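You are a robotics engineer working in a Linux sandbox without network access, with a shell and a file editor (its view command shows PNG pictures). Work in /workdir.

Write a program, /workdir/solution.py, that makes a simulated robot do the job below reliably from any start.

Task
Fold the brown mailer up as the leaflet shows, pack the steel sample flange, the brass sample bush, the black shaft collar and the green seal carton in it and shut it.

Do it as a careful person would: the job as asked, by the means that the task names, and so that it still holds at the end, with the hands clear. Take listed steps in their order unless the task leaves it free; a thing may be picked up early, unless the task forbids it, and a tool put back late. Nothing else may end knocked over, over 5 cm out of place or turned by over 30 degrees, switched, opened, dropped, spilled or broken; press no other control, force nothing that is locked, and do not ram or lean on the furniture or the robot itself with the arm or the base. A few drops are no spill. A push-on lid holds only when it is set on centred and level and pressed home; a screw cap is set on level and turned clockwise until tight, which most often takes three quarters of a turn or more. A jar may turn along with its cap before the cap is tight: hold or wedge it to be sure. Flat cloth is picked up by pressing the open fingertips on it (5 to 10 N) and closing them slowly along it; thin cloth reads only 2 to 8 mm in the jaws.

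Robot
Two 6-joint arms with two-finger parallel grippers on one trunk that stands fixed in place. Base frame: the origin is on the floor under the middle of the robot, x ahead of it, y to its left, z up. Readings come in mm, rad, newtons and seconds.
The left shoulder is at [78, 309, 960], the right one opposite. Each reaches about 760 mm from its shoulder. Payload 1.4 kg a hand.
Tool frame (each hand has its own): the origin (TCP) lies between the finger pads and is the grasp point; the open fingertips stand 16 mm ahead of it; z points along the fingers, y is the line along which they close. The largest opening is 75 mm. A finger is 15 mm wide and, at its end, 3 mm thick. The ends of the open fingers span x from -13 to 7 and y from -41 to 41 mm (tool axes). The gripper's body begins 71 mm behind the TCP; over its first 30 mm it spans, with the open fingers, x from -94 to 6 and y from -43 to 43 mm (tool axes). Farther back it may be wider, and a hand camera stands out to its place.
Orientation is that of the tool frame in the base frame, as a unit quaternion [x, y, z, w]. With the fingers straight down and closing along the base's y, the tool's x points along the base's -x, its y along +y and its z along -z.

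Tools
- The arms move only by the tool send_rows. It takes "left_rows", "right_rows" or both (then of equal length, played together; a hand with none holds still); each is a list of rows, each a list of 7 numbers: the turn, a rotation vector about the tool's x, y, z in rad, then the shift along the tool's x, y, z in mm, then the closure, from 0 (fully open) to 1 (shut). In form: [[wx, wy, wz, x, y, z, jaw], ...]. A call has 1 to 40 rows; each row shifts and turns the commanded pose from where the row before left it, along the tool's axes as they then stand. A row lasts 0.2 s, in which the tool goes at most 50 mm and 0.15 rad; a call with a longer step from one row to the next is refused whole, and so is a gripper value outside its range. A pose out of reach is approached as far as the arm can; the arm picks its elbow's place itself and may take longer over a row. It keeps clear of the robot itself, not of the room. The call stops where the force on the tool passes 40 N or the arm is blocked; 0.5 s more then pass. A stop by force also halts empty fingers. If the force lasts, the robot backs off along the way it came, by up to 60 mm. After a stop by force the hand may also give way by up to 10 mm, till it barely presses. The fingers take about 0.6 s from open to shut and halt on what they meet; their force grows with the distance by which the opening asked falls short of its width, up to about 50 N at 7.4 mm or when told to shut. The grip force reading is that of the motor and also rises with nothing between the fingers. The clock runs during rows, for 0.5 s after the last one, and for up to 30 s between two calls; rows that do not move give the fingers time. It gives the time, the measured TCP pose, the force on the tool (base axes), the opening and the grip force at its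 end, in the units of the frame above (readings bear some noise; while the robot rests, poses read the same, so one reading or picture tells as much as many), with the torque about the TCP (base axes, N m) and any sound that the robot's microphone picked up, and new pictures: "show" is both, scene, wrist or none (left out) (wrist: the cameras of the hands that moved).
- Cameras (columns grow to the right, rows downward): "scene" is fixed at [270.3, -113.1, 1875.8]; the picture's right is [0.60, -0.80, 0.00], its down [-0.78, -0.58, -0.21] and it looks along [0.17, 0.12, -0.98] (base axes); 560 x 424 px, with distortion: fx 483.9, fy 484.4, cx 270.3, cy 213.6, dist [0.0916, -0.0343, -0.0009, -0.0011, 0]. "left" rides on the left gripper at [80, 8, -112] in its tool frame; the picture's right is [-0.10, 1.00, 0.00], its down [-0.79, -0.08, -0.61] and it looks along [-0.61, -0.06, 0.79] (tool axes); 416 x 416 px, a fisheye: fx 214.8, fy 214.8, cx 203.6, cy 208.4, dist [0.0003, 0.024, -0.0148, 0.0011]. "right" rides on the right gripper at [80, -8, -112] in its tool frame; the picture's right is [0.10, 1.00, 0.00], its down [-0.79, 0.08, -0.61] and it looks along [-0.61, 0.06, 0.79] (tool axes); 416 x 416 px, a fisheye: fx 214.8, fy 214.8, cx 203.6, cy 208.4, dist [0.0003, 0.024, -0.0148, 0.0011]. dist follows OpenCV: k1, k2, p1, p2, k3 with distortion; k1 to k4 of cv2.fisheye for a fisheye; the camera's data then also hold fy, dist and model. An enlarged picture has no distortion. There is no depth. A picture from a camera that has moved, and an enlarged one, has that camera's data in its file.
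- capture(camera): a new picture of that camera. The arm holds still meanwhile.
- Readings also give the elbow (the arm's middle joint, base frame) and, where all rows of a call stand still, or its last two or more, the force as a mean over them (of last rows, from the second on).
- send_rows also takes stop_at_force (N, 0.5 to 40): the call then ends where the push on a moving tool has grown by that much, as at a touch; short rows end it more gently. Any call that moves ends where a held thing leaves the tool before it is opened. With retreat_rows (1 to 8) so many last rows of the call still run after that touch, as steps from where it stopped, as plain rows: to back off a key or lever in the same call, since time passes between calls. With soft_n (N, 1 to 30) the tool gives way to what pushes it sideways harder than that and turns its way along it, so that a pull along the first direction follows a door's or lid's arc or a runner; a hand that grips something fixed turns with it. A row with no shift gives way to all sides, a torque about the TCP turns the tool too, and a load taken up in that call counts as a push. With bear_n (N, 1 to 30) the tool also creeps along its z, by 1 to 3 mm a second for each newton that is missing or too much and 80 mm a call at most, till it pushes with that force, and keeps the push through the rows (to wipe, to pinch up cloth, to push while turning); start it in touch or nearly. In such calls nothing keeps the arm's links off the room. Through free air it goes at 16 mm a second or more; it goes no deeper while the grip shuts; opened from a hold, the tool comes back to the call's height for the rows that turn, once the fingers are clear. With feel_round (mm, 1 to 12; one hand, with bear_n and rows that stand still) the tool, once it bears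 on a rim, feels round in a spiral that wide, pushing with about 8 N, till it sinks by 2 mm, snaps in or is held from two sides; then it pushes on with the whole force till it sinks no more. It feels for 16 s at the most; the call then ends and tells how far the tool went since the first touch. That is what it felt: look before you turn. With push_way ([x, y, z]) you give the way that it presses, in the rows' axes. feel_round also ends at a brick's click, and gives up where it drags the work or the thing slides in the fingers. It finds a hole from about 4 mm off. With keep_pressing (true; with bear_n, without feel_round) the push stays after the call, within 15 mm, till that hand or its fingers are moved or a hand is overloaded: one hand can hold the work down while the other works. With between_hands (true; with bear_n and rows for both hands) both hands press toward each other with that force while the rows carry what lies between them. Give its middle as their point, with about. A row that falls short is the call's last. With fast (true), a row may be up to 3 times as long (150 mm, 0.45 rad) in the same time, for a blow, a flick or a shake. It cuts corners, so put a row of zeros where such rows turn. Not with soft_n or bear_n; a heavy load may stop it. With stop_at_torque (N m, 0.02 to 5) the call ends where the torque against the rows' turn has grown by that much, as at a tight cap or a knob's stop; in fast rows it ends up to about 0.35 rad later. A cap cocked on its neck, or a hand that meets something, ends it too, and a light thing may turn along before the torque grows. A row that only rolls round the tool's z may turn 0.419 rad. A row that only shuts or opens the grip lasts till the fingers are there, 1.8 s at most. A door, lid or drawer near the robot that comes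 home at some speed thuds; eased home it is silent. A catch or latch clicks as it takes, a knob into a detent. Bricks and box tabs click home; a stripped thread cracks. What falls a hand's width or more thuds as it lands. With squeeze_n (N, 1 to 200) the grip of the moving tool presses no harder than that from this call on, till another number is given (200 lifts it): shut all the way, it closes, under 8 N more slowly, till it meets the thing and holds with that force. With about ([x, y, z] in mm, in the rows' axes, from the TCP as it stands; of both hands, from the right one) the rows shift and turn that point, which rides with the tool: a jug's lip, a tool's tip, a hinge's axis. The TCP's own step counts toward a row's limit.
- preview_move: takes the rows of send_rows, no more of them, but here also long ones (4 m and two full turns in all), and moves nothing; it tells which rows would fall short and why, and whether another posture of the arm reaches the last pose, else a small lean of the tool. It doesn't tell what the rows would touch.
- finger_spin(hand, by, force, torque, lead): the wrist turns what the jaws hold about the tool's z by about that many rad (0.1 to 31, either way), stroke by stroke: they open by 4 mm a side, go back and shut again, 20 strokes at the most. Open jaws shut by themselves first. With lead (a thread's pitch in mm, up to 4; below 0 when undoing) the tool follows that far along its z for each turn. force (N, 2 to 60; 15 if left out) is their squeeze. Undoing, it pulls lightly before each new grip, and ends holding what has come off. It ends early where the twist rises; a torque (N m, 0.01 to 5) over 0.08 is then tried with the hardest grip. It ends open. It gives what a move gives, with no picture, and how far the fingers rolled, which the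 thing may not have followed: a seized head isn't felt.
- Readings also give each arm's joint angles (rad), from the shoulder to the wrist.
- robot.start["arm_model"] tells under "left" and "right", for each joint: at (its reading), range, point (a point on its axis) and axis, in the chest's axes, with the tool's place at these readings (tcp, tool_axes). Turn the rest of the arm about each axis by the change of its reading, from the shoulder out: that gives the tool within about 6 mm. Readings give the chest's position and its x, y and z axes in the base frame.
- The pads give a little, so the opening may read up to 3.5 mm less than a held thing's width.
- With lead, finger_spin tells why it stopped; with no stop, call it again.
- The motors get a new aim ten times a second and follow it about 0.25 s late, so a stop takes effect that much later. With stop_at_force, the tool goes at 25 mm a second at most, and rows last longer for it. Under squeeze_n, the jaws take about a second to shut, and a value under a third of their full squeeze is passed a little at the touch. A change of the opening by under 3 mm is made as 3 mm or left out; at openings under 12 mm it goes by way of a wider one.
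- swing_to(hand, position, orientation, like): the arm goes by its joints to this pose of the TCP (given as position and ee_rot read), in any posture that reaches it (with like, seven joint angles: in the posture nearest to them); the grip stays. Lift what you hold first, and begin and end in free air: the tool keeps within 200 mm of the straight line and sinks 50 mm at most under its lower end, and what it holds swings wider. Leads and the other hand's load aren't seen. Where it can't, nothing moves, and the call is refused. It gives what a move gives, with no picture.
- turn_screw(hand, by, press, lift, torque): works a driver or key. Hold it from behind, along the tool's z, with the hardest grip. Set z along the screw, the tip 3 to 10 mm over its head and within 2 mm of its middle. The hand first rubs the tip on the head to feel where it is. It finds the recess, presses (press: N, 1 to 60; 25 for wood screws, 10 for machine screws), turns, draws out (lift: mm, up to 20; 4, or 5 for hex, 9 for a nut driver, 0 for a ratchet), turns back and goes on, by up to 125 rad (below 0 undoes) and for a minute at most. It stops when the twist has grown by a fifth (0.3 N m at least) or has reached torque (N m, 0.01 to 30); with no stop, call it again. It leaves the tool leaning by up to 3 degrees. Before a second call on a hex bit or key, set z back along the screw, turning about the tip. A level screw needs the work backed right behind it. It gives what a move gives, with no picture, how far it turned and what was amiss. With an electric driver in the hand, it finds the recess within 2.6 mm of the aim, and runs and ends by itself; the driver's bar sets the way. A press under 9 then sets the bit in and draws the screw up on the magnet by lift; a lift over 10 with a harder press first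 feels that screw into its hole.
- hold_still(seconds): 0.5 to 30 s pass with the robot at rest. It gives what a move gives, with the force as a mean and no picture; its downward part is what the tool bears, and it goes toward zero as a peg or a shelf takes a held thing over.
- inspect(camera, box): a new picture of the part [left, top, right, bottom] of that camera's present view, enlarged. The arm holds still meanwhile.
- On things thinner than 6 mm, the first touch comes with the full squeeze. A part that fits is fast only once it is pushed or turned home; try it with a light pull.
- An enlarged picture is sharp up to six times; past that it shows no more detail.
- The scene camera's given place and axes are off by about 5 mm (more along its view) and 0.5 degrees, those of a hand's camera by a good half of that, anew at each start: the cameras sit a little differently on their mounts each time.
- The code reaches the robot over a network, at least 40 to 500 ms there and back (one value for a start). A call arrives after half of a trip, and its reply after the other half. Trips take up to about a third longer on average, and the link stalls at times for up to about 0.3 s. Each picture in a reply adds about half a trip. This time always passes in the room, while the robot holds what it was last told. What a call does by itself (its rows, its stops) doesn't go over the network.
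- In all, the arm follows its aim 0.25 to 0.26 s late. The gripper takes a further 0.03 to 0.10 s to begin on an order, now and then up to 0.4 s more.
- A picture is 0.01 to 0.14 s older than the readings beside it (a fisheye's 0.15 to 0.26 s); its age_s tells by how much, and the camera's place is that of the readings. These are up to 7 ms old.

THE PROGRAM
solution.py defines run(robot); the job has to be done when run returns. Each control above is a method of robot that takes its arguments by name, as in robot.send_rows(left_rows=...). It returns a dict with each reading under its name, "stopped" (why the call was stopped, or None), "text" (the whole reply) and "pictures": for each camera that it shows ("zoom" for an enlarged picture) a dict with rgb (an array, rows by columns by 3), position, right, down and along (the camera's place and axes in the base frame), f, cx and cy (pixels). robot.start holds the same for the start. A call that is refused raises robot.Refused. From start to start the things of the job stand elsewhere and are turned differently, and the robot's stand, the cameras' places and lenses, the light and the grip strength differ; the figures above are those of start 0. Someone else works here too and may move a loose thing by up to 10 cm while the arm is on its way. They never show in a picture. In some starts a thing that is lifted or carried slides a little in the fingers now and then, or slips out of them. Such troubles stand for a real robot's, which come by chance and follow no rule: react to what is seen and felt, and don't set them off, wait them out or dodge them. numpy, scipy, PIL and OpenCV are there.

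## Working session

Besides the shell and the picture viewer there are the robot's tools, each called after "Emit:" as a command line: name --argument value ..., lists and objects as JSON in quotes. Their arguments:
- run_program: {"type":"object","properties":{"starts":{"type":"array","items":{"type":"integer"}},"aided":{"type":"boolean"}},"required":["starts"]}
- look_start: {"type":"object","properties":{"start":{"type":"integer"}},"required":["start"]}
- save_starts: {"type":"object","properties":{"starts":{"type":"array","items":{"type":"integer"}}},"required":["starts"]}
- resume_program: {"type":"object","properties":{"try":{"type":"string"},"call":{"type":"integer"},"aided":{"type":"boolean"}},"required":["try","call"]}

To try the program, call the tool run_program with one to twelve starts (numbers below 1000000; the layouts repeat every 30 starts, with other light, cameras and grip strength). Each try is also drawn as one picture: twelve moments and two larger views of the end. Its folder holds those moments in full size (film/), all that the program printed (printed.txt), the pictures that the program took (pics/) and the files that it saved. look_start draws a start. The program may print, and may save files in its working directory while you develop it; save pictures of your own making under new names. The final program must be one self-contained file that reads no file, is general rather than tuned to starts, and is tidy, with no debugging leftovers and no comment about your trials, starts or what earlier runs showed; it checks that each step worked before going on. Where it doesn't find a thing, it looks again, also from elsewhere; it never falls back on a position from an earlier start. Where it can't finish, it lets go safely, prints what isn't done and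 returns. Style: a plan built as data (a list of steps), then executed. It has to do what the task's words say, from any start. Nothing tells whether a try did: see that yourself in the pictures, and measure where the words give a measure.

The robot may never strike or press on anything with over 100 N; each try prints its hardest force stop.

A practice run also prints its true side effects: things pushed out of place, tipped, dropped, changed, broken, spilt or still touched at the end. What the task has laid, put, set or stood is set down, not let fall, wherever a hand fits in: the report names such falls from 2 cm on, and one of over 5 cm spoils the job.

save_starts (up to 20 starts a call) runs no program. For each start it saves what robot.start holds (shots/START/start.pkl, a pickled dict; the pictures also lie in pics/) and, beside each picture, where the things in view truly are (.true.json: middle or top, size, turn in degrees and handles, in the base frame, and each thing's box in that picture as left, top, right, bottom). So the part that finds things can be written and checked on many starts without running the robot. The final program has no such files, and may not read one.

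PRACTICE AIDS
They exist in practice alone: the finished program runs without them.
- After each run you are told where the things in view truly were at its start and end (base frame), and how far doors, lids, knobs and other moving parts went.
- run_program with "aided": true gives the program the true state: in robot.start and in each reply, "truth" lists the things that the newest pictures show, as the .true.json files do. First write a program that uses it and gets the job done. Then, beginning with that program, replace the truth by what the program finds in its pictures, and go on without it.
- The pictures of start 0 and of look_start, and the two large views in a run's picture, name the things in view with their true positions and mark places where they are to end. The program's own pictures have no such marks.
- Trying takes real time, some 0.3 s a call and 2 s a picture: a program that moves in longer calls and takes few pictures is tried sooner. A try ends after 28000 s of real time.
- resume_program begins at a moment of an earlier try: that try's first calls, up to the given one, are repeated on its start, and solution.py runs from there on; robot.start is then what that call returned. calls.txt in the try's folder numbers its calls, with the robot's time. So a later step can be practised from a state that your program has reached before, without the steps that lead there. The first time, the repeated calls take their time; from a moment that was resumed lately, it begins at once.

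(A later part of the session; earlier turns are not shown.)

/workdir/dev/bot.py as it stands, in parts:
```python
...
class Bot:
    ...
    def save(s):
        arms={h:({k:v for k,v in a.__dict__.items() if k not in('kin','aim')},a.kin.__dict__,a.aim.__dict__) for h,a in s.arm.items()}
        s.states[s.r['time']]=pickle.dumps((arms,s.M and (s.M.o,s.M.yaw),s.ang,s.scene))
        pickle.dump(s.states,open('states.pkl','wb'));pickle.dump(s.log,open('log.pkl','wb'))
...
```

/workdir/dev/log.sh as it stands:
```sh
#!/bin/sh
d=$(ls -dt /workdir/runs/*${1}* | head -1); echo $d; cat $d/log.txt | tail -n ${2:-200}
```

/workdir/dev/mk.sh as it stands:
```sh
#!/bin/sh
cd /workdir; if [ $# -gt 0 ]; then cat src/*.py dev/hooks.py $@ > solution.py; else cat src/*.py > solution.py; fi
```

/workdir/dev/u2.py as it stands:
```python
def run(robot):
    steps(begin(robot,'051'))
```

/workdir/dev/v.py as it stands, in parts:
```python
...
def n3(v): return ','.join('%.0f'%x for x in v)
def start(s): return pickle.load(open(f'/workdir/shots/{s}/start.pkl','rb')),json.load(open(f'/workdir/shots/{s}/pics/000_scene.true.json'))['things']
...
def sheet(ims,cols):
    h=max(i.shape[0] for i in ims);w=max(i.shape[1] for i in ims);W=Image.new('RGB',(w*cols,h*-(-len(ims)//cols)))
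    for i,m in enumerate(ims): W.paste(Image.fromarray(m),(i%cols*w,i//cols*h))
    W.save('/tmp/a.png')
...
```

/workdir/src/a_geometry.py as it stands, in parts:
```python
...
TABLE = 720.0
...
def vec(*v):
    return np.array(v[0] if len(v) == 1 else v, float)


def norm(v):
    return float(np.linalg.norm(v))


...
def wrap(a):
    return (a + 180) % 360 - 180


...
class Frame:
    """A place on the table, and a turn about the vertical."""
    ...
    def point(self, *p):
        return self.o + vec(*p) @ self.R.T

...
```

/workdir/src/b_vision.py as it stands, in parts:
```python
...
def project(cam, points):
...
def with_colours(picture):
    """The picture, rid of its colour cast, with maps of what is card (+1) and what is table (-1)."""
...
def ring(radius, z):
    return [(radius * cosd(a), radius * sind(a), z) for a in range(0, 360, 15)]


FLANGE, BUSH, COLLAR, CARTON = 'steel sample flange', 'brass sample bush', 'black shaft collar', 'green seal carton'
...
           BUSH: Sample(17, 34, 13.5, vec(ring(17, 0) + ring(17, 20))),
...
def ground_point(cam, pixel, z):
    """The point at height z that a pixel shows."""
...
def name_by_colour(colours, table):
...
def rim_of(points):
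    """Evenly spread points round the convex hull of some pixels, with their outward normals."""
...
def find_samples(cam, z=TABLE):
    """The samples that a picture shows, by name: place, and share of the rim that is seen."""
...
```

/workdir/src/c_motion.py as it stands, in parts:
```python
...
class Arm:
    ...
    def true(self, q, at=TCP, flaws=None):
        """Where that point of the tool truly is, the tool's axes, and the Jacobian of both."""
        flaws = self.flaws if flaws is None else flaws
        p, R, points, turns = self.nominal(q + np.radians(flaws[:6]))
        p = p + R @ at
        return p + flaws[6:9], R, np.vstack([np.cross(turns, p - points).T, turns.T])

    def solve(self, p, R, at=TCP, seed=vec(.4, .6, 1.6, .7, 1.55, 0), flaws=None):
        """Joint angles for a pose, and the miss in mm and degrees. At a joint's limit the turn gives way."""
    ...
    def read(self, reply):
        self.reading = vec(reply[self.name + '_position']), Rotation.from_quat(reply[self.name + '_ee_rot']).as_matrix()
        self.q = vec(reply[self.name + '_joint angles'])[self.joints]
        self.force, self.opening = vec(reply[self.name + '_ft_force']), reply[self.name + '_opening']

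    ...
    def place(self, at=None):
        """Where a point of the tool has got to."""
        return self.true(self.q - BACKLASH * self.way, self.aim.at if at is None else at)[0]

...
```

```bash
cd /workdir && cat src/b_vision.py
```

```text
# ---------------------------------------------------------------- seeing

def project(cam, points):
    d = vec(points) - cam['position']
    x, y, z = d @ cam['right'], d @ cam['down'], d @ cam['along']
    if cam.get('model') == 'fisheye':
        r = np.hypot(x, y) + 1e-9
        t = np.minimum(np.arctan2(r, z), 1.6)
        gain = t * np.polyval([*cam['dist'][::-1], 1], t * t) / r
        x, y = x * gain, y * gain
    else:
        x, y = x / np.maximum(z, 1), y / np.maximum(z, 1)
        if cam.get('model') == 'radial':
            k1, k2, p1, p2, _ = cam['dist']
            r2 = np.minimum(x * x + y * y, 2)
            gain = 1 + k1 * r2 + k2 * r2 * r2
            x, y = x * gain + 2 * p1 * x * y + p2 * (r2 + 2 * x * x), y * gain + p1 * (r2 + 2 * y * y) + 2 * p2 * x * y
    return np.stack([x * cam['f'] + cam['cx'], y * cam.get('fy', cam['f']) + cam['cy']], -1)


def moved_camera(cam, shift, R):
    turned = {k: R @ cam[k] for k in ('right', 'down', 'along', 'axes') if k in cam}
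    return {**cam, **turned, 'position': cam['position'] + shift}


def with_colours(picture):
    """The picture, rid of its colour cast, with maps of what is card (+1) and what is table (-1)."""
    rgb = cv2.GaussianBlur(picture['rgb'].astype(np.float32), (0, 0), .7) + 6
    warmth = np.log(rgb[..., 0] / rgb[..., 2])
    brown = (warmth > .15) & (warmth < .8) & (rgb[..., 0] > 110)
    if brown.sum() > 1500:
        rgb[..., 2] *= np.exp(np.clip(np.median(warmth[brown]) - .42, -.25, .25))
        warmth = np.log(rgb[..., 0] / rgb[..., 2])
    card = (warmth > .2) & (rgb[..., 0] > 45)
    table = (warmth < -.3) & (rgb[..., 2] > 60) | (warmth < .02) & (rgb[..., 2] > 115)
    cam = {k: vec(v) if k in ('position', 'right', 'down', 'along') else v for k, v in picture.items()}
    return {**cam, 'smooth': rgb, 'warmth': warmth, 'red less blue': rgb[..., 0] - rgb[..., 2],
            'sign': card.astype(np.float32) - table}


def edge_samples(outline):
    """A ring of points round a panel, and points with tangents along its plain edges."""
    ring, points, tangents = [], [], []
    for a, b in zip(outline, np.roll(outline, -1, 0)):
        n = max(1, int(norm(b - a) / 5))
        ring += [a + (b - a) * t for t in np.arange(5) / 5]
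        points += [a + (b - a) * (i + .5) / n for i in range(n)]
        tangents += [unit(b - a)] * n
    ring, points, tangents = [np.c_[x, np.zeros(len(x))] for x in (ring, points, tangents)]
    u, v = np.abs(points[:, 0]), points[:, 1]
    notch, tab = (u < 14) & (v < -108), (u > 212) & (np.abs(v) < 13)
    return ring, points[~notch & ~tab], tangents[~notch & ~tab]


EDGES = {name: edge_samples(panel.outline) for name, panel in PANELS.items()}


def card_mask(cam, box, folds, scale=1):
    """The pixels that the mailer covers."""
    mask = np.zeros(np.multiply(cam['rgb'].shape[:2], scale), np.uint8)
    for name, (R, t) in folded(folds).items():
        faces = [project(cam, box.point((EDGES[name][0] + z * Z) @ R.T + t)) for z in (0, 3)]
        a, b = [np.round(((np.clip(f, -3000, 3000) + .5) * scale - .5) * 8).astype(np.int32) for f in faces]
        for polygon in (a, b, *np.stack([a, np.roll(a, 1, 0), np.roll(b, 1, 0), b], 1)):
            cv2.fillPoly(mask, [polygon], 1, shift=3)
    return mask


def agreement(cam, box, folds):
    """Brown less blue pixels under the mailer: greatest where the model is right."""
    return float(cam['sign'][card_mask(cam, box, folds) > 0].sum())


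def silhouette(cam, box, folds):
    """Panel, point of the blank, pixel and outward normal along the mailer's outline in the picture."""
    mask, rows = card_mask(cam, box, folds, 3), []
    for name, (R, t) in folded(folds).items():
        for z in (0, 3):
            points = EDGES[name][1] + z * Z
            pixel = project(cam, box.point(points @ R.T + t))
            along = project(cam, box.point((points + EDGES[name][2]) @ R.T + t)) - pixel
            normal = along[:, ::-1] * (1, -1) / (np.linalg.norm(along, axis=1, keepdims=True) + 1e-9)
            rows += [(np.full(len(points), name, 'U16'), points, pixel, s * normal) for s in (1, -1)]
    names, points, pixel, normal = [np.concatenate(x) for x in zip(*rows)]

    def covered(d):
        return map_coordinates(mask, ((pixel + normal * d + .5) * 3 - .5).T[::-1], order=0, cval=2)
    keep = (covered(.7) == 0) & (covered(3) == 0) & (covered(-.7) == 1)
    return names[keep], points[keep], pixel[keep], normal[keep]


def find_edges(cam, pixel, normal, reach):
    """How far along each normal the nearest step from card to table lies; infinite where there is none."""
    t = np.arange(-reach - 3, reach + 3.1, .5)
    where = (pixel[:, None] + normal[:, None] * t[:, None]).transpose(2, 0, 1)[::-1]
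    sign, level = [map_coordinates(cam[k], where, order=1) for k in ('sign', 'red less blue')]
    middle = (level[:, :-11] + level[:, 11:]) / 2
    a, b = level[:, 5:-6] - middle, level[:, 6:-5] - middle
    step = (sign[:, :-11] > .5) & (sign[:, 11:] < -.5) & (a > 0) & (b <= 0)
    s = np.where(step, t[5:-6] + .5 * a / np.maximum(a - b, 1e-6), np.inf)
    return s[np.arange(len(s)), np.abs(s).argmin(1)]


Fit = namedtuple('Fit', 'cams box folds change cover edges')


def fit_outline(cams, box, folds, box_spread, fold_spread, cam_spread, reaches):
    """Adjusts the mailer's place, its creases and the cameras, each within its spread, to the outline seen."""
    names = list(fold_spread)
    first = 3 + len(names)
    loads = [1 + cam.get('load', 0) / 8 for cam in cams]
    spread = np.r_[box_spread[0], box_spread, list(fold_spread.values()), np.outer(loads, np.repeat(cam_spread, 3)).ravel()]
    x = np.zeros(len(spread))

    def model(x):
        views = [moved_camera(c, e[:3], turn_by(np.radians(e[3:]))) for c, e in zip(cams, x[first:].reshape(-1, 6))]
        bent = {n: folds.get(n, 0) + d for n, d in zip(names, x[3:])}
        return views, Frame(box.o[:2] + x[:2], box.yaw + x[2]), {**folds, **bent}

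    def misses(x):
        views, place, bent = model(x)
        placed, out = folded(bent), []
        for cam, (groups, points, goal, normal) in zip(views, seen):
            where = np.zeros_like(points)
            for name, group in groups.items():
                where[group] = points[group] @ placed[name][0].T + placed[name][1]
            out.append(((project(cam, place.point(where)) - goal) * normal).sum(1))
        return np.concatenate(out)

    for reach in reaches:
        views, place, bent = model(x)
        seen = []
        for cam in views:
            panel, points, pixel, normal = silhouette(cam, place, bent)
            s = find_edges(cam, pixel, normal, reach)
            ok = np.isfinite(s)
            seen.append(({n: panel[ok] == n for n in set(panel[ok])}, points[ok],
                         pixel[ok] + normal[ok] * s[ok, None], normal[ok]))
        miss = misses(x)
        slope = np.stack([(misses(x + .05 * e) - miss) / .05 for e in np.eye(len(x))], 1)
        d = np.zeros(len(x))
        for _ in range(6):
            weight = .25 / ((reach / 5) ** 2 + (miss + slope @ d) ** 2)
            info = slope.T @ (slope * weight[:, None]) + np.diag(spread ** -2.)
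            d = -np.linalg.solve(info, slope.T @ (weight * miss) + x / spread ** 2)
        x += d
    return Fit(*model(x), x, np.linalg.inv(info), int((np.abs(misses(x)) < 1).sum()))


def aimed_at_blank(cam, box):
    """The camera turned so that the flat blank falls roughly where the picture has it."""
    mask = card_mask(cam, box, {}).astype(np.float32)
    pattern = 2 * mask - cv2.dilate(mask, np.ones((15, 15)))
    score = cv2.matchTemplate(np.pad(cam['sign'], 45), pattern, cv2.TM_CCORR)
    dx, dy = np.subtract(cv2.minMaxLoc(score)[3], 45) / cam['f']
    return moved_camera(cam, 0, turn_by(cam['right'] * dy - cam['down'] * dx))


def find_blank(cams):
    """Searches the whole table for the flat blank."""
    cell = 4
    xs, ys = np.meshgrid(np.arange(-40, 920, cell), np.arange(-560, 560, cell))
    ground = np.stack([xs, ys, np.full(xs.shape, TABLE + 3)], -1)
    plan = sum(cv2.remap(c['sign'], project(c, ground).astype(np.float32), None, cv2.INTER_LINEAR) for c in cams)
    best = (-np.inf,)
    for yaw in range(-180, 180, 4):
        mask = np.zeros((141, 141), np.float32)
        for panel in PANELS.values():
            cv2.fillPoly(mask, [np.round(panel.outline @ rot(Z, yaw)[:2, :2].T / cell + 70).astype(np.int32)], 1)
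        score = cv2.matchTemplate(plan, 2 * mask - cv2.dilate(mask, np.ones((11, 11))), cv2.TM_CCORR)
        _, top, _, (i, j) = cv2.minMaxLoc(score)
        best = max(best, (top, xs[j + 70, i + 70], ys[j + 70, i + 70], yaw))
    return Frame(best[1:3], best[3])


def ring(radius, z):
    return [(radius * cosd(a), radius * sind(a), z) for a in range(0, 360, 15)]


FLANGE, BUSH, COLLAR, CARTON = 'steel sample flange', 'brass sample bush', 'black shaft collar', 'green seal carton'
Sample = namedtuple('Sample', 'radius grip_width grip_height shape')
SAMPLES = {FLANGE: Sample(24, 30, 15, vec(ring(24, 0) + ring(24, 6) + ring(13, 19))),
           BUSH: Sample(17, 34, 13.5, vec(ring(17, 0) + ring(17, 20))),
           COLLAR: Sample(20, 40, 12.5, vec(ring(20, 0) + ring(20, 18))),
           CARTON: Sample(32, 56, 13, vec([(u, v, z) for u in (-28, 28) for v in (-19, 19) for z in (0, 19)]))}


def ground_point(cam, pixel, z):
    """The point at height z that a pixel shows."""
    p = vec(*cam['position'][:2], z) + cam['along'] * (1, 1, 0) * 100
    for _ in range(12):
        here = project(cam, p)
        step = np.linalg.lstsq((project(cam, p + np.eye(3)[:2]) - here).T, pixel - here, rcond=None)[0]
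        p[:2] += step * min(1, 150 / (norm(step) + 1e-9))
    return p


def name_by_colour(colours, table):
    hue = np.log(colours[:, [0, 2]] / colours[:, [1]])
    if np.mean((hue[:, 0] < -.25) & (hue[:, 1] < -.18)) > .1:
        return CARTON
    if np.mean((hue[:, 0] > -.05) & (hue[:, 1] < -.55)) > .25:
        return BUSH
    return COLLAR if np.percentile(colours[:, 1], 75) < .7 * table[1] else FLANGE


def rim_of(points):
    """Evenly spread points round the convex hull of some pixels, with their outward normals."""
    hull = cv2.convexHull(points.astype(np.float32))[:, 0]
    side = np.roll(hull, -1, 0) - hull
    length = np.linalg.norm(side, axis=1) + 1e-9
    along = (np.arange(48) + .5) / 48 * length.sum()
    i = np.searchsorted(np.cumsum(length), along)
    way = side[i] / length[i, None]
    return hull[i] + way * (along - np.cumsum(length)[i] + length[i])[:, None], way[:, ::-1] * (1, -1)


def fit_sample(cam, name, place):
    """Slides a sample's shape onto the edges in the picture. Gives its place and the share of its rim that is seen."""
    x = vec(*place.o[:2], place.yaw)

    def pixels(x):
        return project(cam, Frame(x[:2], x[2], place.o[2]).point(SAMPLES[name].shape))
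    for reach in (6, 4, 3, 2, 2):
        rim, normal = rim_of(pixels(x))
        t = np.arange(-reach - 1, reach + 1.1, .25)
        where = (rim[:, None] + normal[:, None] * t[:, None]).transpose(2, 0, 1)[::-1]
        colour = np.stack([map_coordinates(cam['smooth'][..., k], where, order=1) for k in range(3)], -1)
        odd = np.minimum(np.linalg.norm(colour - colour[:, -1:], axis=2), 110)
        step = odd[:, :-8] - odd[:, 8:]
        miss, seen = -t[4:-4][step.argmax(1)], step.max(1) > 14
        reach_now = (pixels(x) @ normal.T).max(0)
        slope = np.stack([((pixels(x + .3 * e) @ normal.T).max(0) - reach_now) / .3 for e in np.eye(3)], 1)
        slope = np.c_[slope, np.ones(len(slope))]
        d = np.zeros(4)
        for _ in range(5):
            weight = seen / (1 + ((miss + slope @ d) / (reach / 3)) ** 2)
            d = -np.linalg.solve(slope.T @ (slope * weight[:, None]) + np.diag([.02, .02, .02, 5]), slope.T @ (weight * miss))
        x += d[:3] * (1, 1, name == CARTON)
    return Frame(x[:2], wrap(2 * x[2]) / 2, place.o[2]), float(np.mean(seen & (np.abs(miss + slope @ d) < 1)))


def find_samples(cam, z=TABLE):
    """The samples that a picture shows, by name: place, and share of the rim that is seen."""
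    rgb, found = cam['smooth'], {}
    hue = np.log(rgb[..., [0, 2]] / rgb[..., [1]])
    blue = (cam['sign'] < 0) & (cam['warmth'] < -.15) & (hue[..., 1] > -.05)
    if blue.sum() < 500:
        return found
    table = np.median(rgb[blue], 0)
    weight = cv2.blur(blue.astype(np.float32), (61, 61))[..., None] + 1e-3
    near = (cv2.blur(rgb * blue[..., None], (61, 61)) + 1e-3 * table) / weight
    shade = np.log(rgb / near)
    other = (np.ptp(shade, axis=2) > .22) | (shade[..., 2] < -.6) | (shade[..., 0] > .3)
    if (cam['sign'] > 0).sum() > 2000:
        other &= np.linalg.norm(hue - np.median(hue[cam['sign'] > 0], 0), axis=2) > .17
    disc = cv2.getStructuringElement(cv2.MORPH_ELLIPSE, (5, 5))
    other = cv2.morphologyEx(other.astype(np.uint8), cv2.MORPH_OPEN, disc)
    for contour in cv2.findContours(other, cv2.RETR_LIST, cv2.CHAIN_APPROX_NONE)[0]:
        if not 40 < -cv2.contourArea(contour, True) < 9000:
            continue
        inside = cv2.fillConvexPoly(np.zeros_like(other), cv2.convexHull(contour), 1)
        around = cv2.dilate(inside, np.ones((9, 9))) > cv2.dilate(inside, np.ones((3, 3)))
        centre = ground_point(cam, (contour[:, 0].min(0) + contour[:, 0].max(0)) / 2, z + 10)
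        if np.mean((blue | (cam['sign'] > 0))[around]) < .5 or not (200 < centre[0] < 850 and abs(centre[1]) < 700):
            continue
        name = name_by_colour(rgb[inside > 0], table)
        for yaw in range(0, 180, 30) if name == CARTON else (0,):
            place, seen = fit_sample(cam, name, Frame(centre, yaw, z))
            if seen > found.get(name, (None, .6))[1]:
                found[name] = place, seen
    return found
```

Emit:
resume_program --try "051" --call 266 --aided true

```text
refused: try: one of 042_start14, 043_start18, 043_start5, 043_start19, 044_start14, 045_start14, 046_start14, 047_start14, 048_start14, 049_start14, 050_start14, 051_start14
```

Emit:
resume_program --try "051_start14" --call 266 --aided true

```text
start 14: the program ran to its end; ended at 751 s after 104 calls; force stops 0; side effects: none; picture: runs/052_start14/film.png
truly, at the start (base frame, mm): brown mailer middle [414.0, -15.0, 721.0], turned -84.0 degrees; steel sample flange middle [363.0, 288.0, 729.0], turned -167.0 degrees; brown mailer inside top [418.0, -15.0, 723.0], turned -84.0 degrees; brass sample bush middle [500.0, 265.0, 730.0], turned 93.0 degrees; black shaft collar middle [505.0, -233.0, 729.0], turned 64.0 degrees; green seal carton middle [566.0, -346.0, 729.0], turned -19.0 degrees; brown mailer left front ear middle [324.0, 89.0, 721.0], turned to -0.0 degrees (shut 90.0, open 0.0); brown mailer left outer wall middle [402.0, 107.0, 721.0], turned to -0.0 degrees (shut 90.0, open 0.0); brown mailer left wall top middle [398.0, 139.0, 721.0], turned to -0.0 degrees (shut 90.0, open 0.0); brown mailer left inner wall middle [395.0, 170.0, 721.0], turned to -0.0 degrees (shut 90.0, open 0.0); brown mailer front wall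 middle [334.0, -23.0, 721.0], turned to 0.0 degrees (shut 90.0, open 0.0); brown mailer left back ear middle [481.0, 105.0, 721.0], turned to 0.0 degrees (shut 90.0, open 0.0); brown mailer back wall middle [494.0, -7.0, 721.0], turned to -0.0 degrees (shut 90.0, open 0.0); brown mailer right front ear middle [347.0, -135.0, 721.0], turned to -0.0 degrees (shut 90.0, open 0.0); brown mailer left lid wing middle [563.0, 104.0, 721.0], turned to 0.0 degrees (shut 90.0, open 0.0); brown mailer right outer wall middle [427.0, -137.0, 721.0], turned to -0.0 degrees (shut 90.0, open 0.0)
truly, at the end (base frame, mm): brown mailer middle [411.0, 7.0, 721.0], turned -90.0 degrees; steel sample flange middle [403.0, 45.0, 732.0], turned -150.0 degrees; brown mailer inside top [415.0, 7.0, 723.0], turned -90.0 degrees; brass sample bush middle [440.0, 28.0, 733.0], turned 103.0 degrees; black shaft collar middle [441.0, -21.0, 732.0], turned 41.0 degrees; green seal carton middle [566.0, -346.0, 729.0], turned -19.0 degrees; brown mailer left lid wing middle [464.0, 110.0, 830.0], turned to -0.8 degrees (shut 90.0, open 0.0); brown mailer left wall top middle [412.0, 97.0, 780.0], turned to 82.1 degrees (shut 90.0, open 0.0); brown mailer left outer wall middle [412.0, 101.0, 751.0], turned to 89.6 degrees (shut 90.0, open 0.0); brown mailer left inner wall middle [412.0, 94.0, 752.0], turned to 97.1 degrees (shut 90.0, open 0.0); brown mailer tuck flap middle [466.0, 7.0, 905.0], turned to -0.6 degrees (shut 90.0, open 0.0); brown mailer lid middle [463.0, 7.0, 829.0], turned to -2.1 degrees (shut 90.0, open 0.0); brown mailer front wall middle [360.0, 7.0, 750.0], turned to 89.3 degrees (shut 90.0, open 0.0); brown mailer back wall middle [463.0, 7.0, 751.0], turned to 90.7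 degrees (shut 90.0, open 0.0); brown mailer right lid wing middle [464.0, -96.0, 830.0], turned to -1.4 degrees (shut 90.0, open 0.0); brown mailer right wall top middle [411.0, -83.0, 780.0], turned to 82.4 degrees (shut 90.0, open 0.0)
truly, parts that move: brown mailer left front ear turns from 90 (shut) to 0 (open) degrees: -0 at the start, -0 to 90 on the way, 89.4 at the end; brown mailer left outer wall turns from 90 (shut) to 0 (open) degrees: -0 at the start, -0 to 90.5 on the way, 89.6 at the end; brown mailer left wall top turns from 90 (shut) to 0 (open) degrees: -0 at the start, -0 to 98.6 on the way, 82.1 at the end; brown mailer left inner wall turns from 90 (shut) to 0 (open) degrees: -0 at the start, -0 to 109.6 on the way, 97.1 at the end; brown mailer front wall turns from 90 (shut) to 0 (open) degrees: 0 at the start, 0 to 89.3 on the way, 89.3 at the end; brown mailer left back ear turns from 90 (shut) to 0 (open) degrees: 0 at the start, 0 to 90 on the way, 89.5 at the end; brown mailer back wall turns from 90 (shut) to 0 (open) degrees: -0 at the start, -0 to 91.3 on the way, 90.7 at the end; brown mailer right front ear turns from 90 (shut) to 0 (open) degrees: -0 at the start, -0 to 89.8 on the way, 89.4 at the end
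```

```bash
cd /workdir && sh dev/log.sh 052; cat runs/052*/printed.txt | tail -5; ls runs/052*/pics | tail -20
```

```text
/workdir/runs/052_start14
resumed at 552.4 553.1 step 13
== c266 t553 13 pack the steel sample flange
c267 L -88,-25,18 e1,1,2 F-0,0,-1 op31 lfe=89 lo=90 lt=82 li=97 fw=89 lbe=90 bw=91 rfe=89 ro=90 ri=97 rt=82 rbe=90 @411,7,-90,0
c268 L -88,-62,94 e2,-2,1 F1,1,-2 op31
c269 L -88,-63,132 e2,-3,2 F-2,-1,-2 op31
c274 L -278,-50,91 e3,-1,1 F-1,1,-0 op56
c276 L -279,-56,59 e1,-4,-1 F-0,-1,2 op56
c277 L -279,-55,40 e1,-4,-1 F0,-0,0 op56
c278 L -283,-55,14 e-1,-6,-2 F1,-0,2 op56
c279 L -283,-54,15 e-1,-5,-1 F0,0,4 op30
c280 L -281,-55,47 e0,-6,-4 F1,-0,-3 op30 [flange 364,289,43]
c281 L -167,-15,89 e-2,-5,-3 F0,1,-3 op30 [flange 403,175,84 tilt 1]
c282 L -41,-28,88 e-3,-3,-4 F-2,-1,-2 op30 [flange in -43,-22,81 tilt 2]
   look c284 err -0,1,-0.2 lid 2(-2)
c285 L -43,-26,37 e-5,-6,-4 F-1,0,-0 op30 [flange in -44,-20,31 tilt 2]
c286 L -37,-13,18 e-2,-3,-2 F-1,-2,0 op30 [flange in -37,-8,13 tilt 1]
c287 L -36,-13,19 e-2,-2,-1 F-1,-1,1 op38
c288 L -33,-22,111 e1,-2,1 F0,1,-2 op38
== c291 t601 14 pack the brass sample bush
c297 L -262,80,87 e1,-2,-1 F-1,0,0 op60
c301 L -262,81,89 e0,-2,0 F0,-1,-0 op60
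c305 L -260,79,88 e3,-3,-0 F-1,-0,1 op60
c309 L -263,81,87 e-0,-2,-2 F-1,0,1 op60
c311 L -260,84,57 e1,-2,-3 F-0,-1,1 op60
c312 L -260,84,36 e-0,-2,-3 F-1,-1,2 op60
c313 L -260,90,15 e-0,1,-1 F0,-1,1 op60
c314 L -260,90,15 e-0,1,-1 F-1,-1,2 op32
c315 L -260,83,47 e1,-6,-4 F-0,1,-2 op32 [bush 492,266,43 tilt 2]
c316 L -166,-12,89 e-1,-2,-3 F-1,-0,-3 op32 [bush 397,173,85 tilt 1]
c317 L -25,7,89 e-2,-3,-3 F-1,-1,-1 op32 [bush in -26,2,82 tilt 2]
   look c319 err 1,0,-0.1 lid 2(-2)
c320 L -26,18,39 e-3,-1,-1 F-0,-2,1 op32 [bush in -26,13,32 tilt 2]
c321 L -19,34,19 e1,4,4 F-1,-1,0 op32 [bush in -19,30,13 tilt 2]
c322 L -19,33,19 e2,3,3 F-0,-1,1 op42
c323 L -21,11,107 e-0,0,1 F0,1,-1 op42 [bush in -21,29,13]
== c326 t666 15 pack the black shaft collar
c332 R 251,98,87 e1,-1,-0 F-1,0,0 op66
c334 R 250,100,57 e2,-1,-3 F0,-0,1 op66
c335 R 249,101,37 e1,-1,-2 F1,1,1 op66
c336 R 248,100,12 e2,-2,-1 F-1,-1,1 op66
c337 R 248,101,13 e1,-1,-1 F1,-1,0 op39
c338 R 249,95,40 e2,-7,-9 F1,1,-0 op39 [collar 507,-242,36 tilt 2]
c339 R 167,-14,87 e2,-4,-5 F1,-0,-3 op39 [collar 399,-160,84 tilt 1]
c340 R 31,4,85 e3,-5,-7 F2,-1,-0 op39 [collar in 32,6,80 tilt 2]
   look c342 err -0,-2,-0.3 lid 3(-2)
c343 R 31,14,33 e3,-4,-6 F1,-2,1 op39 [collar in 31,15,29 tilt 2]
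c344 R 27,30,17 e2,-2,-2 F-0,-2,-0 op39 [collar in 28,31,12 tilt 1]
c345 R 25,32,18 e-1,1,-1 F1,-1,1 op48
c346 R 26,12,109 e0,-0,-0 F1,-0,-2 op48
== c349 t708 16 pack the green seal carton
c355 R 357,156,88 e1,-1,0 F-1,-3,0
c359 R 356,154,89 e0,-1,1 F-1,-3,-0
c363 R 358,156,88 e2,-1,-0 F-0,-2,1
c367 R 357,154,88 e1,0,-0 F0,-3,0
TROUBLE the green seal carton does not keep its place
== c370 t750 trouble
395_left.json
395_left.png
408_right.json
408_right.png
410_right.json
410_right.png
412_right.json
412_right.png
414_right.json
414_right.png
416_right.json
416_right.png
418_right.json
418_right.png
421_right.json
421_right.png
423_right.json
423_right.png
425_right.json
425_right.png
```

```bash
cd /workdir && ls runs/052*/pics | grep png | awk -F_ '$1>=320' | tr '\n' ' '; python3 - <<'E'
from PIL import Image
import glob
fs=sorted(glob.glob('/workdir/runs/052*/pics/*.png'))
print(len(fs))
sel=[f for f in fs if f.split('/')[-1][:3] in('410','412','414','416')]
W=Image.new('RGB',(416*len(sel),416))
for i,f in enumerate(sel): W.paste(Image.open(f),(416*i,0))
W.save('/tmp/a.png')
E
```

```text
323_left.png 325_left.png 333_right.png 334_left.png 347_left.png 349_left.png 351_left.png 353_left.png 355_left.png 357_left.png 360_left.png 362_left.png 370_right.png 371_left.png 384_right.png 386_right.png 394_right.png 395_left.png 408_right.png 410_right.png 412_right.png 414_right.png 416_right.png 418_right.png 421_right.png 423_right.png 425_right.png 28
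```

View /tmp/a.png

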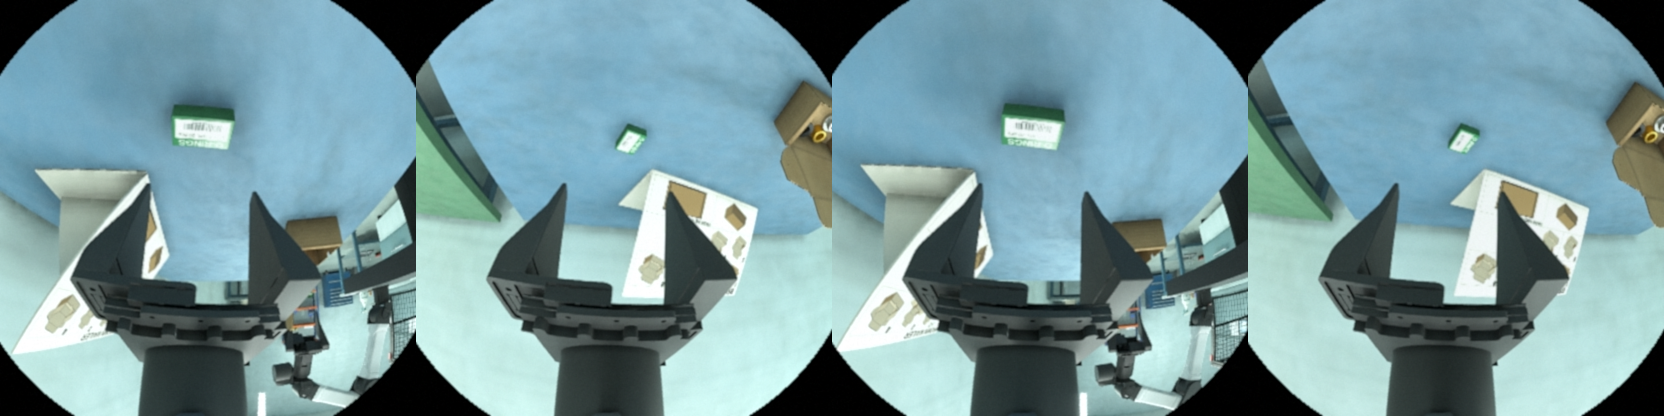

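```bash
cd /workdir && cat runs/052*/pics/410_right.json | head -c 900; echo; cat > /tmp/t.py <<'E'
exec(open('/workdir/dev/v.py').read())
def load(f):
    j=json.load(open(f[:-4]+'.json'));j['rgb']=np.array(Image.open(f).convert('RGB'));return j
ims=[]
for n in ('349_left','353_left','357_left','360_left','410_right','414_right'):
    f=glob.glob('/workdir/runs/052*/pics/%s.png'%n)[0];cam=with_colours(load(f))
    r=find_samples(cam);print(n,{k:(n3(v[0].o),round(v[0].yaw),round(v[1],2)) for k,v in r.items()})
    ims.append(cam['rgb'][40:240,110:310].repeat(2,0).repeat(2,1))
sheet(ims,6)
E
python3 /tmp/t.py
```

```text
{"position": [537.0, -467.8, 887.1], "right": [-0.9792, 0.1993, -0.0366], "down": [0.061, 0.4622, 0.8846], "along": [0.1933, 0.8641, -0.4647], "f": 214.8, "cx": 203.6, "cy": 208.4, "fy": 214.8, "dist": [0.0003, 0.024, -0.0148, 0.0011], "model": "fisheye", "age_s": 0.182}
349_left {}
353_left {}
357_left {}
360_left {'brass sample bush': ('491,259,720', 0, 1.0)}
410_right {'steel sample flange': ('221,300,720', 0, 0.62), 'black shaft collar': ('198,36,720', 0, 0.77)}
414_right {}
```

```bash
cd /workdir && cat > /tmp/t.py <<'E'
exec(open('/workdir/dev/v.py').read())
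def load(f):
    j=json.load(open(f[:-4]+'.json'));j['rgb']=np.array(Image.open(f).convert('RGB'));return j
ims=[];ms=[]
for n in ('349_left','360_left','410_right'):
    f=glob.glob('/workdir/runs/052*/pics/%s.png'%n)[0];cam=with_colours(load(f))
    rgb=cam['smooth']
    hue = np.log(rgb[..., [0, 2]] / rgb[..., [1]])
    blue = (cam['sign'] < 0) & (cam['warmth'] < -.15) & (hue[..., 1] > -.05)
    table = np.median(rgb[blue], 0)
    weight = cv2.blur(blue.astype(np.float32), (61, 61))[..., None] + 1e-3
    near = (cv2.blur(rgb * blue[..., None], (61, 61)) + 1e-3 * table) / weight
    shade = np.log(rgb / near)
    other = (np.ptp(shade, axis=2) > .22) | (shade[..., 2] < -.6) | (shade[..., 0] > .3)
    print((cam['sign']>0).sum(),table)
    if (cam['sign'] > 0).sum() > 2000:
        other &= np.linalg.norm(hue - np.median(hue[cam['sign'] > 0], 0), axis=2) > .17
    ims.append(cam['rgb']);ms.append(np.stack([other*255,(cam['sign']>0)*255,blue*255],-1).astype(np.uint8))
sheet(ims+ms,3)
E
python3 /tmp/t.py
```

```text
11928 [113.1 172.1 164.6]
6001 [141.  206.  204.4]
2111 [136.4 181.3 199.8]
```

View /tmp/a.png

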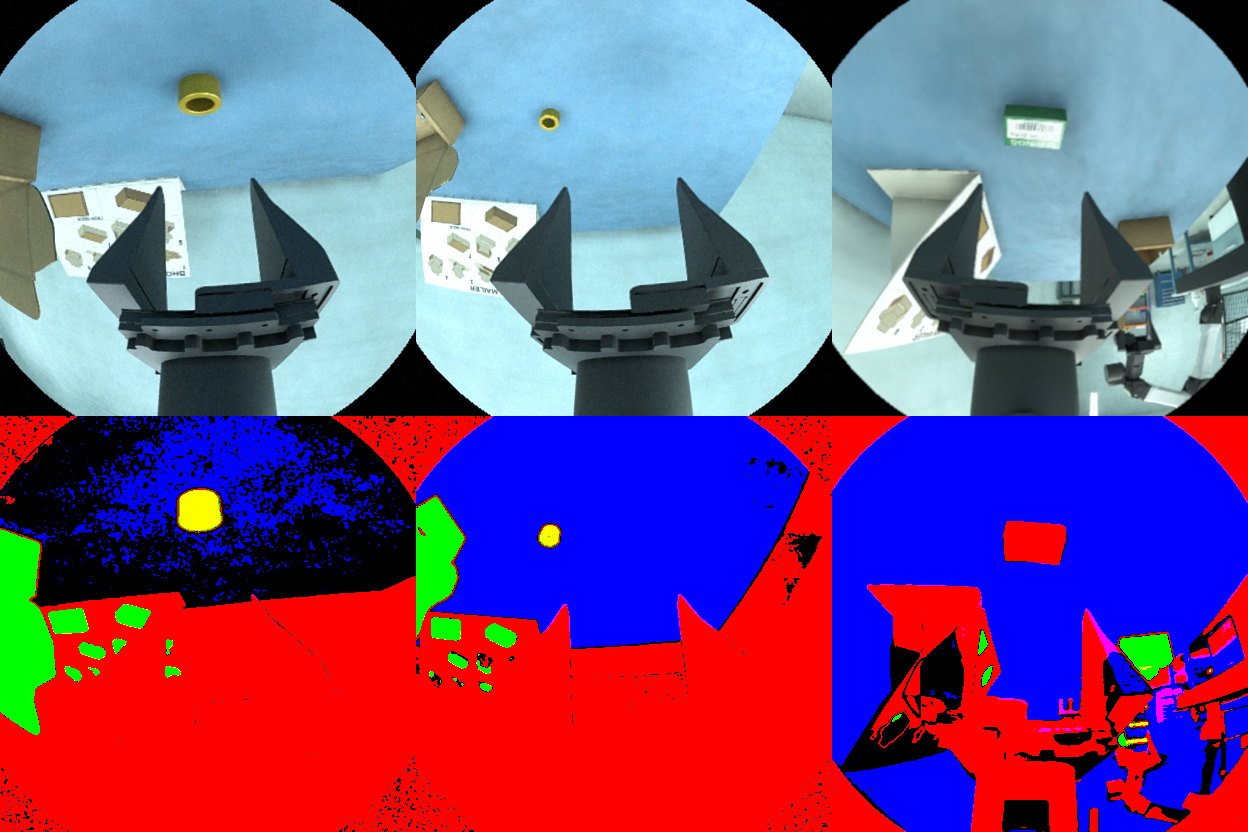

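```bash
cd /workdir && cat > /tmp/t.py <<'E'
exec(open('/workdir/dev/v.py').read())
def load(f):
    j=json.load(open(f[:-4]+'.json'));j['rgb']=np.array(Image.open(f).convert('RGB'));return j
_fit=fit_sample;ims=[]
def fit_sample(cam,name,place):
    r=_fit(cam,name,place);print(name,n3(place.o),place.yaw,'->',n3(r[0].o),round(r[0].yaw),round(r[1],2))
    if name==CARTON:
        im=cv2.resize(cam['rgb'],None,fx=3,fy=3,interpolation=cv2.INTER_CUBIC)
        for c in project(cam,r[0].point(SAMPLES[name].shape)): cv2.circle(im,tuple(np.round((c+.5)*3-.5).astype(int).tolist()),2,(255,0,0),-1)
        ims.append(im[270:510,470:750])
    return r
f=glob.glob('/workdir/runs/052*/pics/414_right.png')[0];cam=with_colours(load(f));find_samples(cam)
sheet(ims,6)
st,tr=start(14)
for x in tr:
    if x['name'] in SAMPLES: print(x)
E
python3 /tmp/t.py
```

```text
steel sample flange 223,-64,720 0 -> 204,-48,720 0 0.15
green seal carton 570,-338,720 0 -> 568,-338,720 -3 0.27
green seal carton 570,-338,720 30 -> 566,-336,720 26 0.19
green seal carton 570,-338,720 60 -> 563,-346,720 75 0.42
green seal carton 570,-338,720 90 -> 569,-338,720 -81 0.29
green seal carton 570,-338,720 120 -> 568,-337,720 -70 0.31
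green seal carton 570,-338,720 150 -> 573,-341,720 -31 0.29
black shaft collar 425,-426,720 0 -> 436,-418,720 0 0.1
black shaft collar 677,-468,720 0 -> 669,-455,720 0 0.08
{'name': 'steel sample flange', 'centre': [363.0, 288.0, 729.0], 'size': [48.0, 48.0, 19.0], 'yaw': -167.0, 'tilt': 0, 'foot_top_z': [720.0, 739.0], 'box': [70, 259, 95, 282]}
{'name': 'brass sample bush', 'centre': [500.0, 265.0, 730.0], 'size': [34.0, 34.0, 20.0], 'yaw': 93.0, 'tilt': 0, 'foot_top_z': [720.0, 740.0]}
{'name': 'black shaft collar', 'centre': [505.0, -233.0, 729.0], 'size': [40.0, 40.0, 18.0], 'yaw': 64.0, 'tilt': 0, 'foot_top_z': [720.0, 738.0], 'box': [311, 210, 328, 229]}
{'name': 'green seal carton', 'centre': [566.0, -346.0, 729.0], 'size': [56.0, 38.0, 19.0], 'yaw': -19.0, 'tilt': 0, 'foot_top_z': [720.0, 739.0], 'box': [356, 183, 380, 212]}
```

View /tmp/a.png

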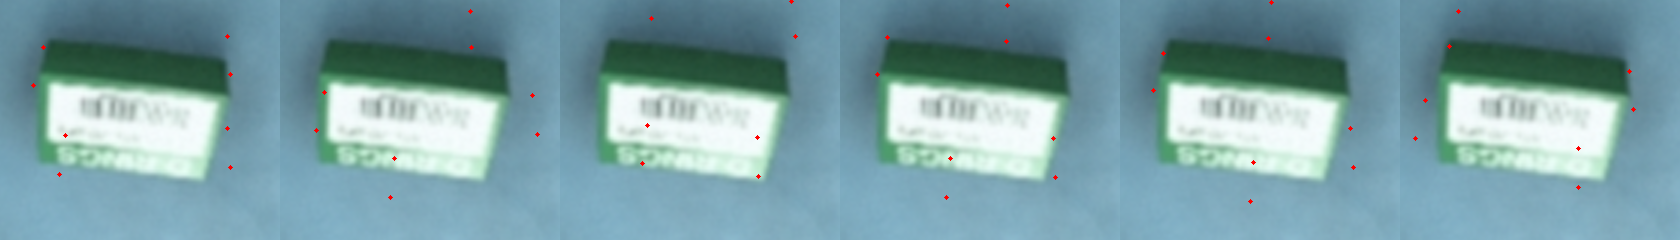

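```bash
cd /workdir && cp src/b_vision.py /tmp/b_old.py && python3 - <<'E'
s=open('src/b_vision.py').read()
a=s.index('def fit_sample(')
s=s[:a]+'''def fit_sample(cam, name, place, blob):
    """Slides a sample's shape onto a blob, then onto the edges. Gives its place and the share of its rim that fits."""
    x = vec(*place.o[:2], place.yaw)

    def pixels(x):
        return project(cam, Frame(x[:2], x[2]).point(SAMPLES[name].shape))
    for reach in (24, 15, 9, 6, 3, 2, 2):
        rim, normal = rim_of(pixels(x))
        extent = (pixels(x) @ normal.T).max(0)
        miss, seen = extent - (blob @ normal.T).max(0), True
        if reach < 6:
            t = np.arange(-reach - 1, reach + 1.1, .25)
            where = (rim[:, None] + normal[:, None] * t[:, None]).transpose(2, 0, 1)[::-1]
            colour = np.stack([map_coordinates(cam['smooth'][..., k], where, order=1) for k in range(3)], -1)
            odd = np.minimum(np.linalg.norm(colour - colour[:, -1:], axis=2), 110)
            step = odd[:, :-8] - odd[:, 8:]
            miss, seen = -t[4:-4][step.argmax(1)], step.max(1) > 14
        slope = np.stack([((pixels(x + .3 * e) @ normal.T).max(0) - extent) / .3 for e in np.eye(3)], 1)
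        slope = np.c_[slope, np.ones(len(slope))]
        d = np.zeros(4)
        for _ in range(5):
            weight = seen / (1 + ((miss + slope @ d) / (reach / 3)) ** 2)
            d = -np.linalg.solve(slope.T @ (slope * weight[:, None]) + np.diag([.02, .02, .002, 5]), slope.T @ (weight * miss))
        x += np.clip(d[:3], -25, 25) * (1, 1, name == CARTON)
    return Frame(x[:2], wrap(2 * x[2]) / 2), float(np.mean(seen & (np.abs(miss + slope @ d) < 1.2)))


def find_samples(cam):
    """The samples that a hand's picture shows, by name: place, and share of the rim that fits."""
    rgb, card, found = cam['smooth'], cam['sign'] > 0, {}
    ahead = rgb[:190][cam['sign'][:190] < 0]
    if len(ahead) < 500:
        return found
    table = np.median(ahead, 0)
    blue = (np.ptp(np.log(rgb / table), axis=2) < .2) & (rgb[..., 2] > .5 * table[2])
    weight = cv2.blur(blue.astype(np.float32), (61, 61))[..., None] + 1e-3
    shade = np.log(rgb * weight / (cv2.blur(rgb * blue[..., None], (61, 61)) + 1e-3 * table))
    other = (np.ptp(shade, axis=2) > .22) | (shade[..., 2] < -.6) | (shade[..., 0] > .3)
    if card.sum() > 5000:
        hue = np.log(rgb[..., [0, 2]] / rgb[..., [1]])
        other &= np.linalg.norm(hue - np.median(hue[card], 0), axis=2) > .17
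    disc = cv2.getStructuringElement(cv2.MORPH_ELLIPSE, (5, 5))
    solid = cv2.morphologyEx(other.astype(np.uint8), cv2.MORPH_OPEN, disc)
    for contour in cv2.findContours(solid, cv2.RETR_LIST, cv2.CHAIN_APPROX_NONE)[0]:
        if not 40 < -cv2.contourArea(contour, True) < 9000:
            continue
        inside = cv2.fillConvexPoly(np.zeros_like(solid), cv2.convexHull(contour), 1)
        around = cv2.dilate(inside, np.ones((9, 9))) > cv2.dilate(inside, np.ones((3, 3)))
        centre = ground_point(cam, (contour[:, 0].min(0) + contour[:, 0].max(0)) / 2, TABLE + 10)
        if np.mean((~other | card)[around]) < .5 or not 200 < centre[0] < 850 or norm(centre - cam['position']) > 480:
            continue
        name = name_by_colour(rgb[inside > 0], table)
        for yaw in range(0, 180, 45) if name == CARTON else (0,):
            place, fits = fit_sample(cam, name, Frame(centre, yaw), contour[:, 0])
            if fits > found.get(name, (None, .6))[1]:
                found[name] = place, fits
    return found
'''
s=s.replace("ring(24, 6) + ring(13, 19)","ring(24, 6) + ring(15, 19)")
open('src/b_vision.py','w').write(s)
E
cat dev/parts.py | head -30
cat > dev/ts.py <<'E'
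# find_samples on start pictures (nominal cameras) and on given runs
exec(open('/workdir/dev/v.py').read())
def load(f):
    j=json.load(open(f[:-4]+'.json'));j['rgb']=np.array(Image.open(f).convert('RGB'));return j
if len(sys.argv)>1:
    for f in sorted(glob.glob('/workdir/runs/%s*/pics/*t.png'%sys.argv[1])):
        r=find_samples(with_colours(load(f)));print(f.split('/')[-1][:5],*['%s %s,%.0f %.2f;'%(k.split()[-1],n3(v[0].o[:2]),v[0].yaw,v[1]) for k,v in r.items()])
else:
    hit=miss=0;sc=[]
    for s in range(30):
        st,tr=start(s);T={}
        for c in ('scene','left','right'): T.update({x['name']:x for x in json.load(open(f'/workdir/shots/{s}/pics/000_{c}.true.json'))['things'] if x['name'] in SAMPLES})
        for c in ('left','right'):
            cam=with_colours(st['pictures'][c]);r=find_samples(cam)
            for n in SAMPLES:
                x=T.get(n);px=x and project(cam,x['centre']);vis=x and norm(vec(x['centre'])-cam['position'])<460 and px[1]<170 and norm(px-208)<200 and px[1]>15
                if n in r and (not x or norm(r[n][0].o[:2]-x['centre'][:2])>60): print(s,c,'FALSE',n,n3(r[n][0].o),round(r[n][1],2),x and x['centre'])
                elif n in r: hit+=1;sc.append(r[n][1]);n==CARTON and abs(wrap(2*(r[n][0].yaw-x['yaw']))/2)>12 and print(s,c,'yaw',r[n][0].yaw,x['yaw'])
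                elif vis: miss+=1;print(s,c,'miss',n,n3(px))
    print(hit,miss,np.percentile(sc,[0,10,50])*100)
E
python3 dev/ts.py 052; python3 dev/ts.py
```

```text
import json,numpy as np,collections
D=collections.defaultdict(list)
for s in range(30):
  for cam in ('scene','left','right'):
    t=json.load(open(f'shots/{s}/pics/000_{cam}.true.json'))['things']
    m=[x for x in t if x['name']=='brown mailer']
    if not m: continue
    m=m[0]
    c=np.array(m['centre']);a=np.radians(m['yaw'])
    R=np.array([[np.cos(a),-np.sin(a),0],[np.sin(a),np.cos(a),0],[0,0,1]])
    for x in t:
        if 'pivot' in x:
            f=lambda p:(np.array(p)-c)@R
            D[x['name']].append(np.r_[f(x['centre']),f(x['pivot']),np.array(x['axis'])@R,x['shut_open'],f(x['handles'][0]) if 'handles' in x else [np.nan]*3])
np.set_printoptions(precision=1,suppress=True,linewidth=200)
for k,v in D.items():
    v=np.array(v);m=v.mean(0);print(k,len(v),'c',m[:3],'piv',m[3:6],'ax',m[6:9],m[9:11],'h',m[11:], 'sd',v.std(0)[:6].max())
315_l flange 478,260,0 0.79;
323_l bush 490,260,0 1.00; flange 357,279,0 1.00;
325_l bush 483,266,0 1.00; flange 356,287,0 0.83;
333_r collar 518,-226,0 1.00;
334_l collar 497,-222,0 1.00; bush 487,265,0 1.00;
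347_l bush 491,260,0 1.00;
349_l bush 487,268,0 1.00;
351_l bush 491,259,0 1.00;
353_l bush 487,268,0 1.00;
355_l bush 491,259,0 1.00;
357_l bush 487,268,0 1.00;
360_l bush 491,259,0 1.00;
362_l bush 487,268,0 1.00;
370_r flange 398,56,0 0.90; collar 518,-226,0 1.00;
371_l carton 527,-296,-28 0.85; collar 490,-214,0 0.69;
384_r carton 560,-350,-21 0.98; collar 504,-248,0 1.00;
386_r carton 581,-347,-20 0.83; collar 520,-242,0 1.00;
394_r
395_l bush 434,20,0 0.69;
408_r carton 560,-350,-21 0.96;
410_r carton 572,-339,-23 0.85;
412_r carton 560,-349,-20 0.96;
414_r carton 572,-338,-23 0.81;
416_r carton 560,-350,-19 0.98;
418_r carton 572,-338,-24 0.75;
421_r carton 560,-349,-21 0.96;
423_r carton 572,-339,-24 0.77;
425_r carton 560,-349,-20 0.92;
1 right FALSE black shaft collar 395,-708,720 0.6 [577.0, -61.0, 729.0]
5 left FALSE black shaft collar 260,585,720 0.62 [421.0, -310.0, 729.0]
6 right FALSE black shaft collar 228,-657,720 0.65 [586.0, -376.0, 729.0]
7 right yaw -2.832347927615089 10.0
23 left FALSE black shaft collar 206,553,720 0.69 [703.0, -175.0, 729.0]
29 left FALSE black shaft collar 258,368,720 0.71 [603.0, -141.0, 729.0]
47 0 [62.5 78.8 97.9]
```

```bash
cd /workdir && python3 - <<'E'
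s=open('src/b_vision.py').read()
s=s.replace("""        if np.mean((~other | card)[around]) < .5 or not 200 < centre[0] < 850 or norm(centre - cam['position']) > 480:
            continue
""","""        in_range = 240 < centre[0] < 850 and abs(centre[1]) < 620 and norm(centre - cam['position']) < 480
        if not in_range or np.mean((~other | card)[around]) < .6:
            continue
""").replace("(None, .6))[1]","(None, .66))[1]")
open('src/b_vision.py','w').write(s)
E
python3 dev/ts.py; sed -i "s/'051'/'052'/" dev/u2.py; sh dev/mk.sh dev/u2.py
```

```text
3 right miss green seal carton 100,165
7 right yaw -2.832347927615089 10.0
29 left FALSE black shaft collar 258,368,720 0.71 [603.0, -141.0, 729.0]
46 1 [70.8 83.3 97.9]
```

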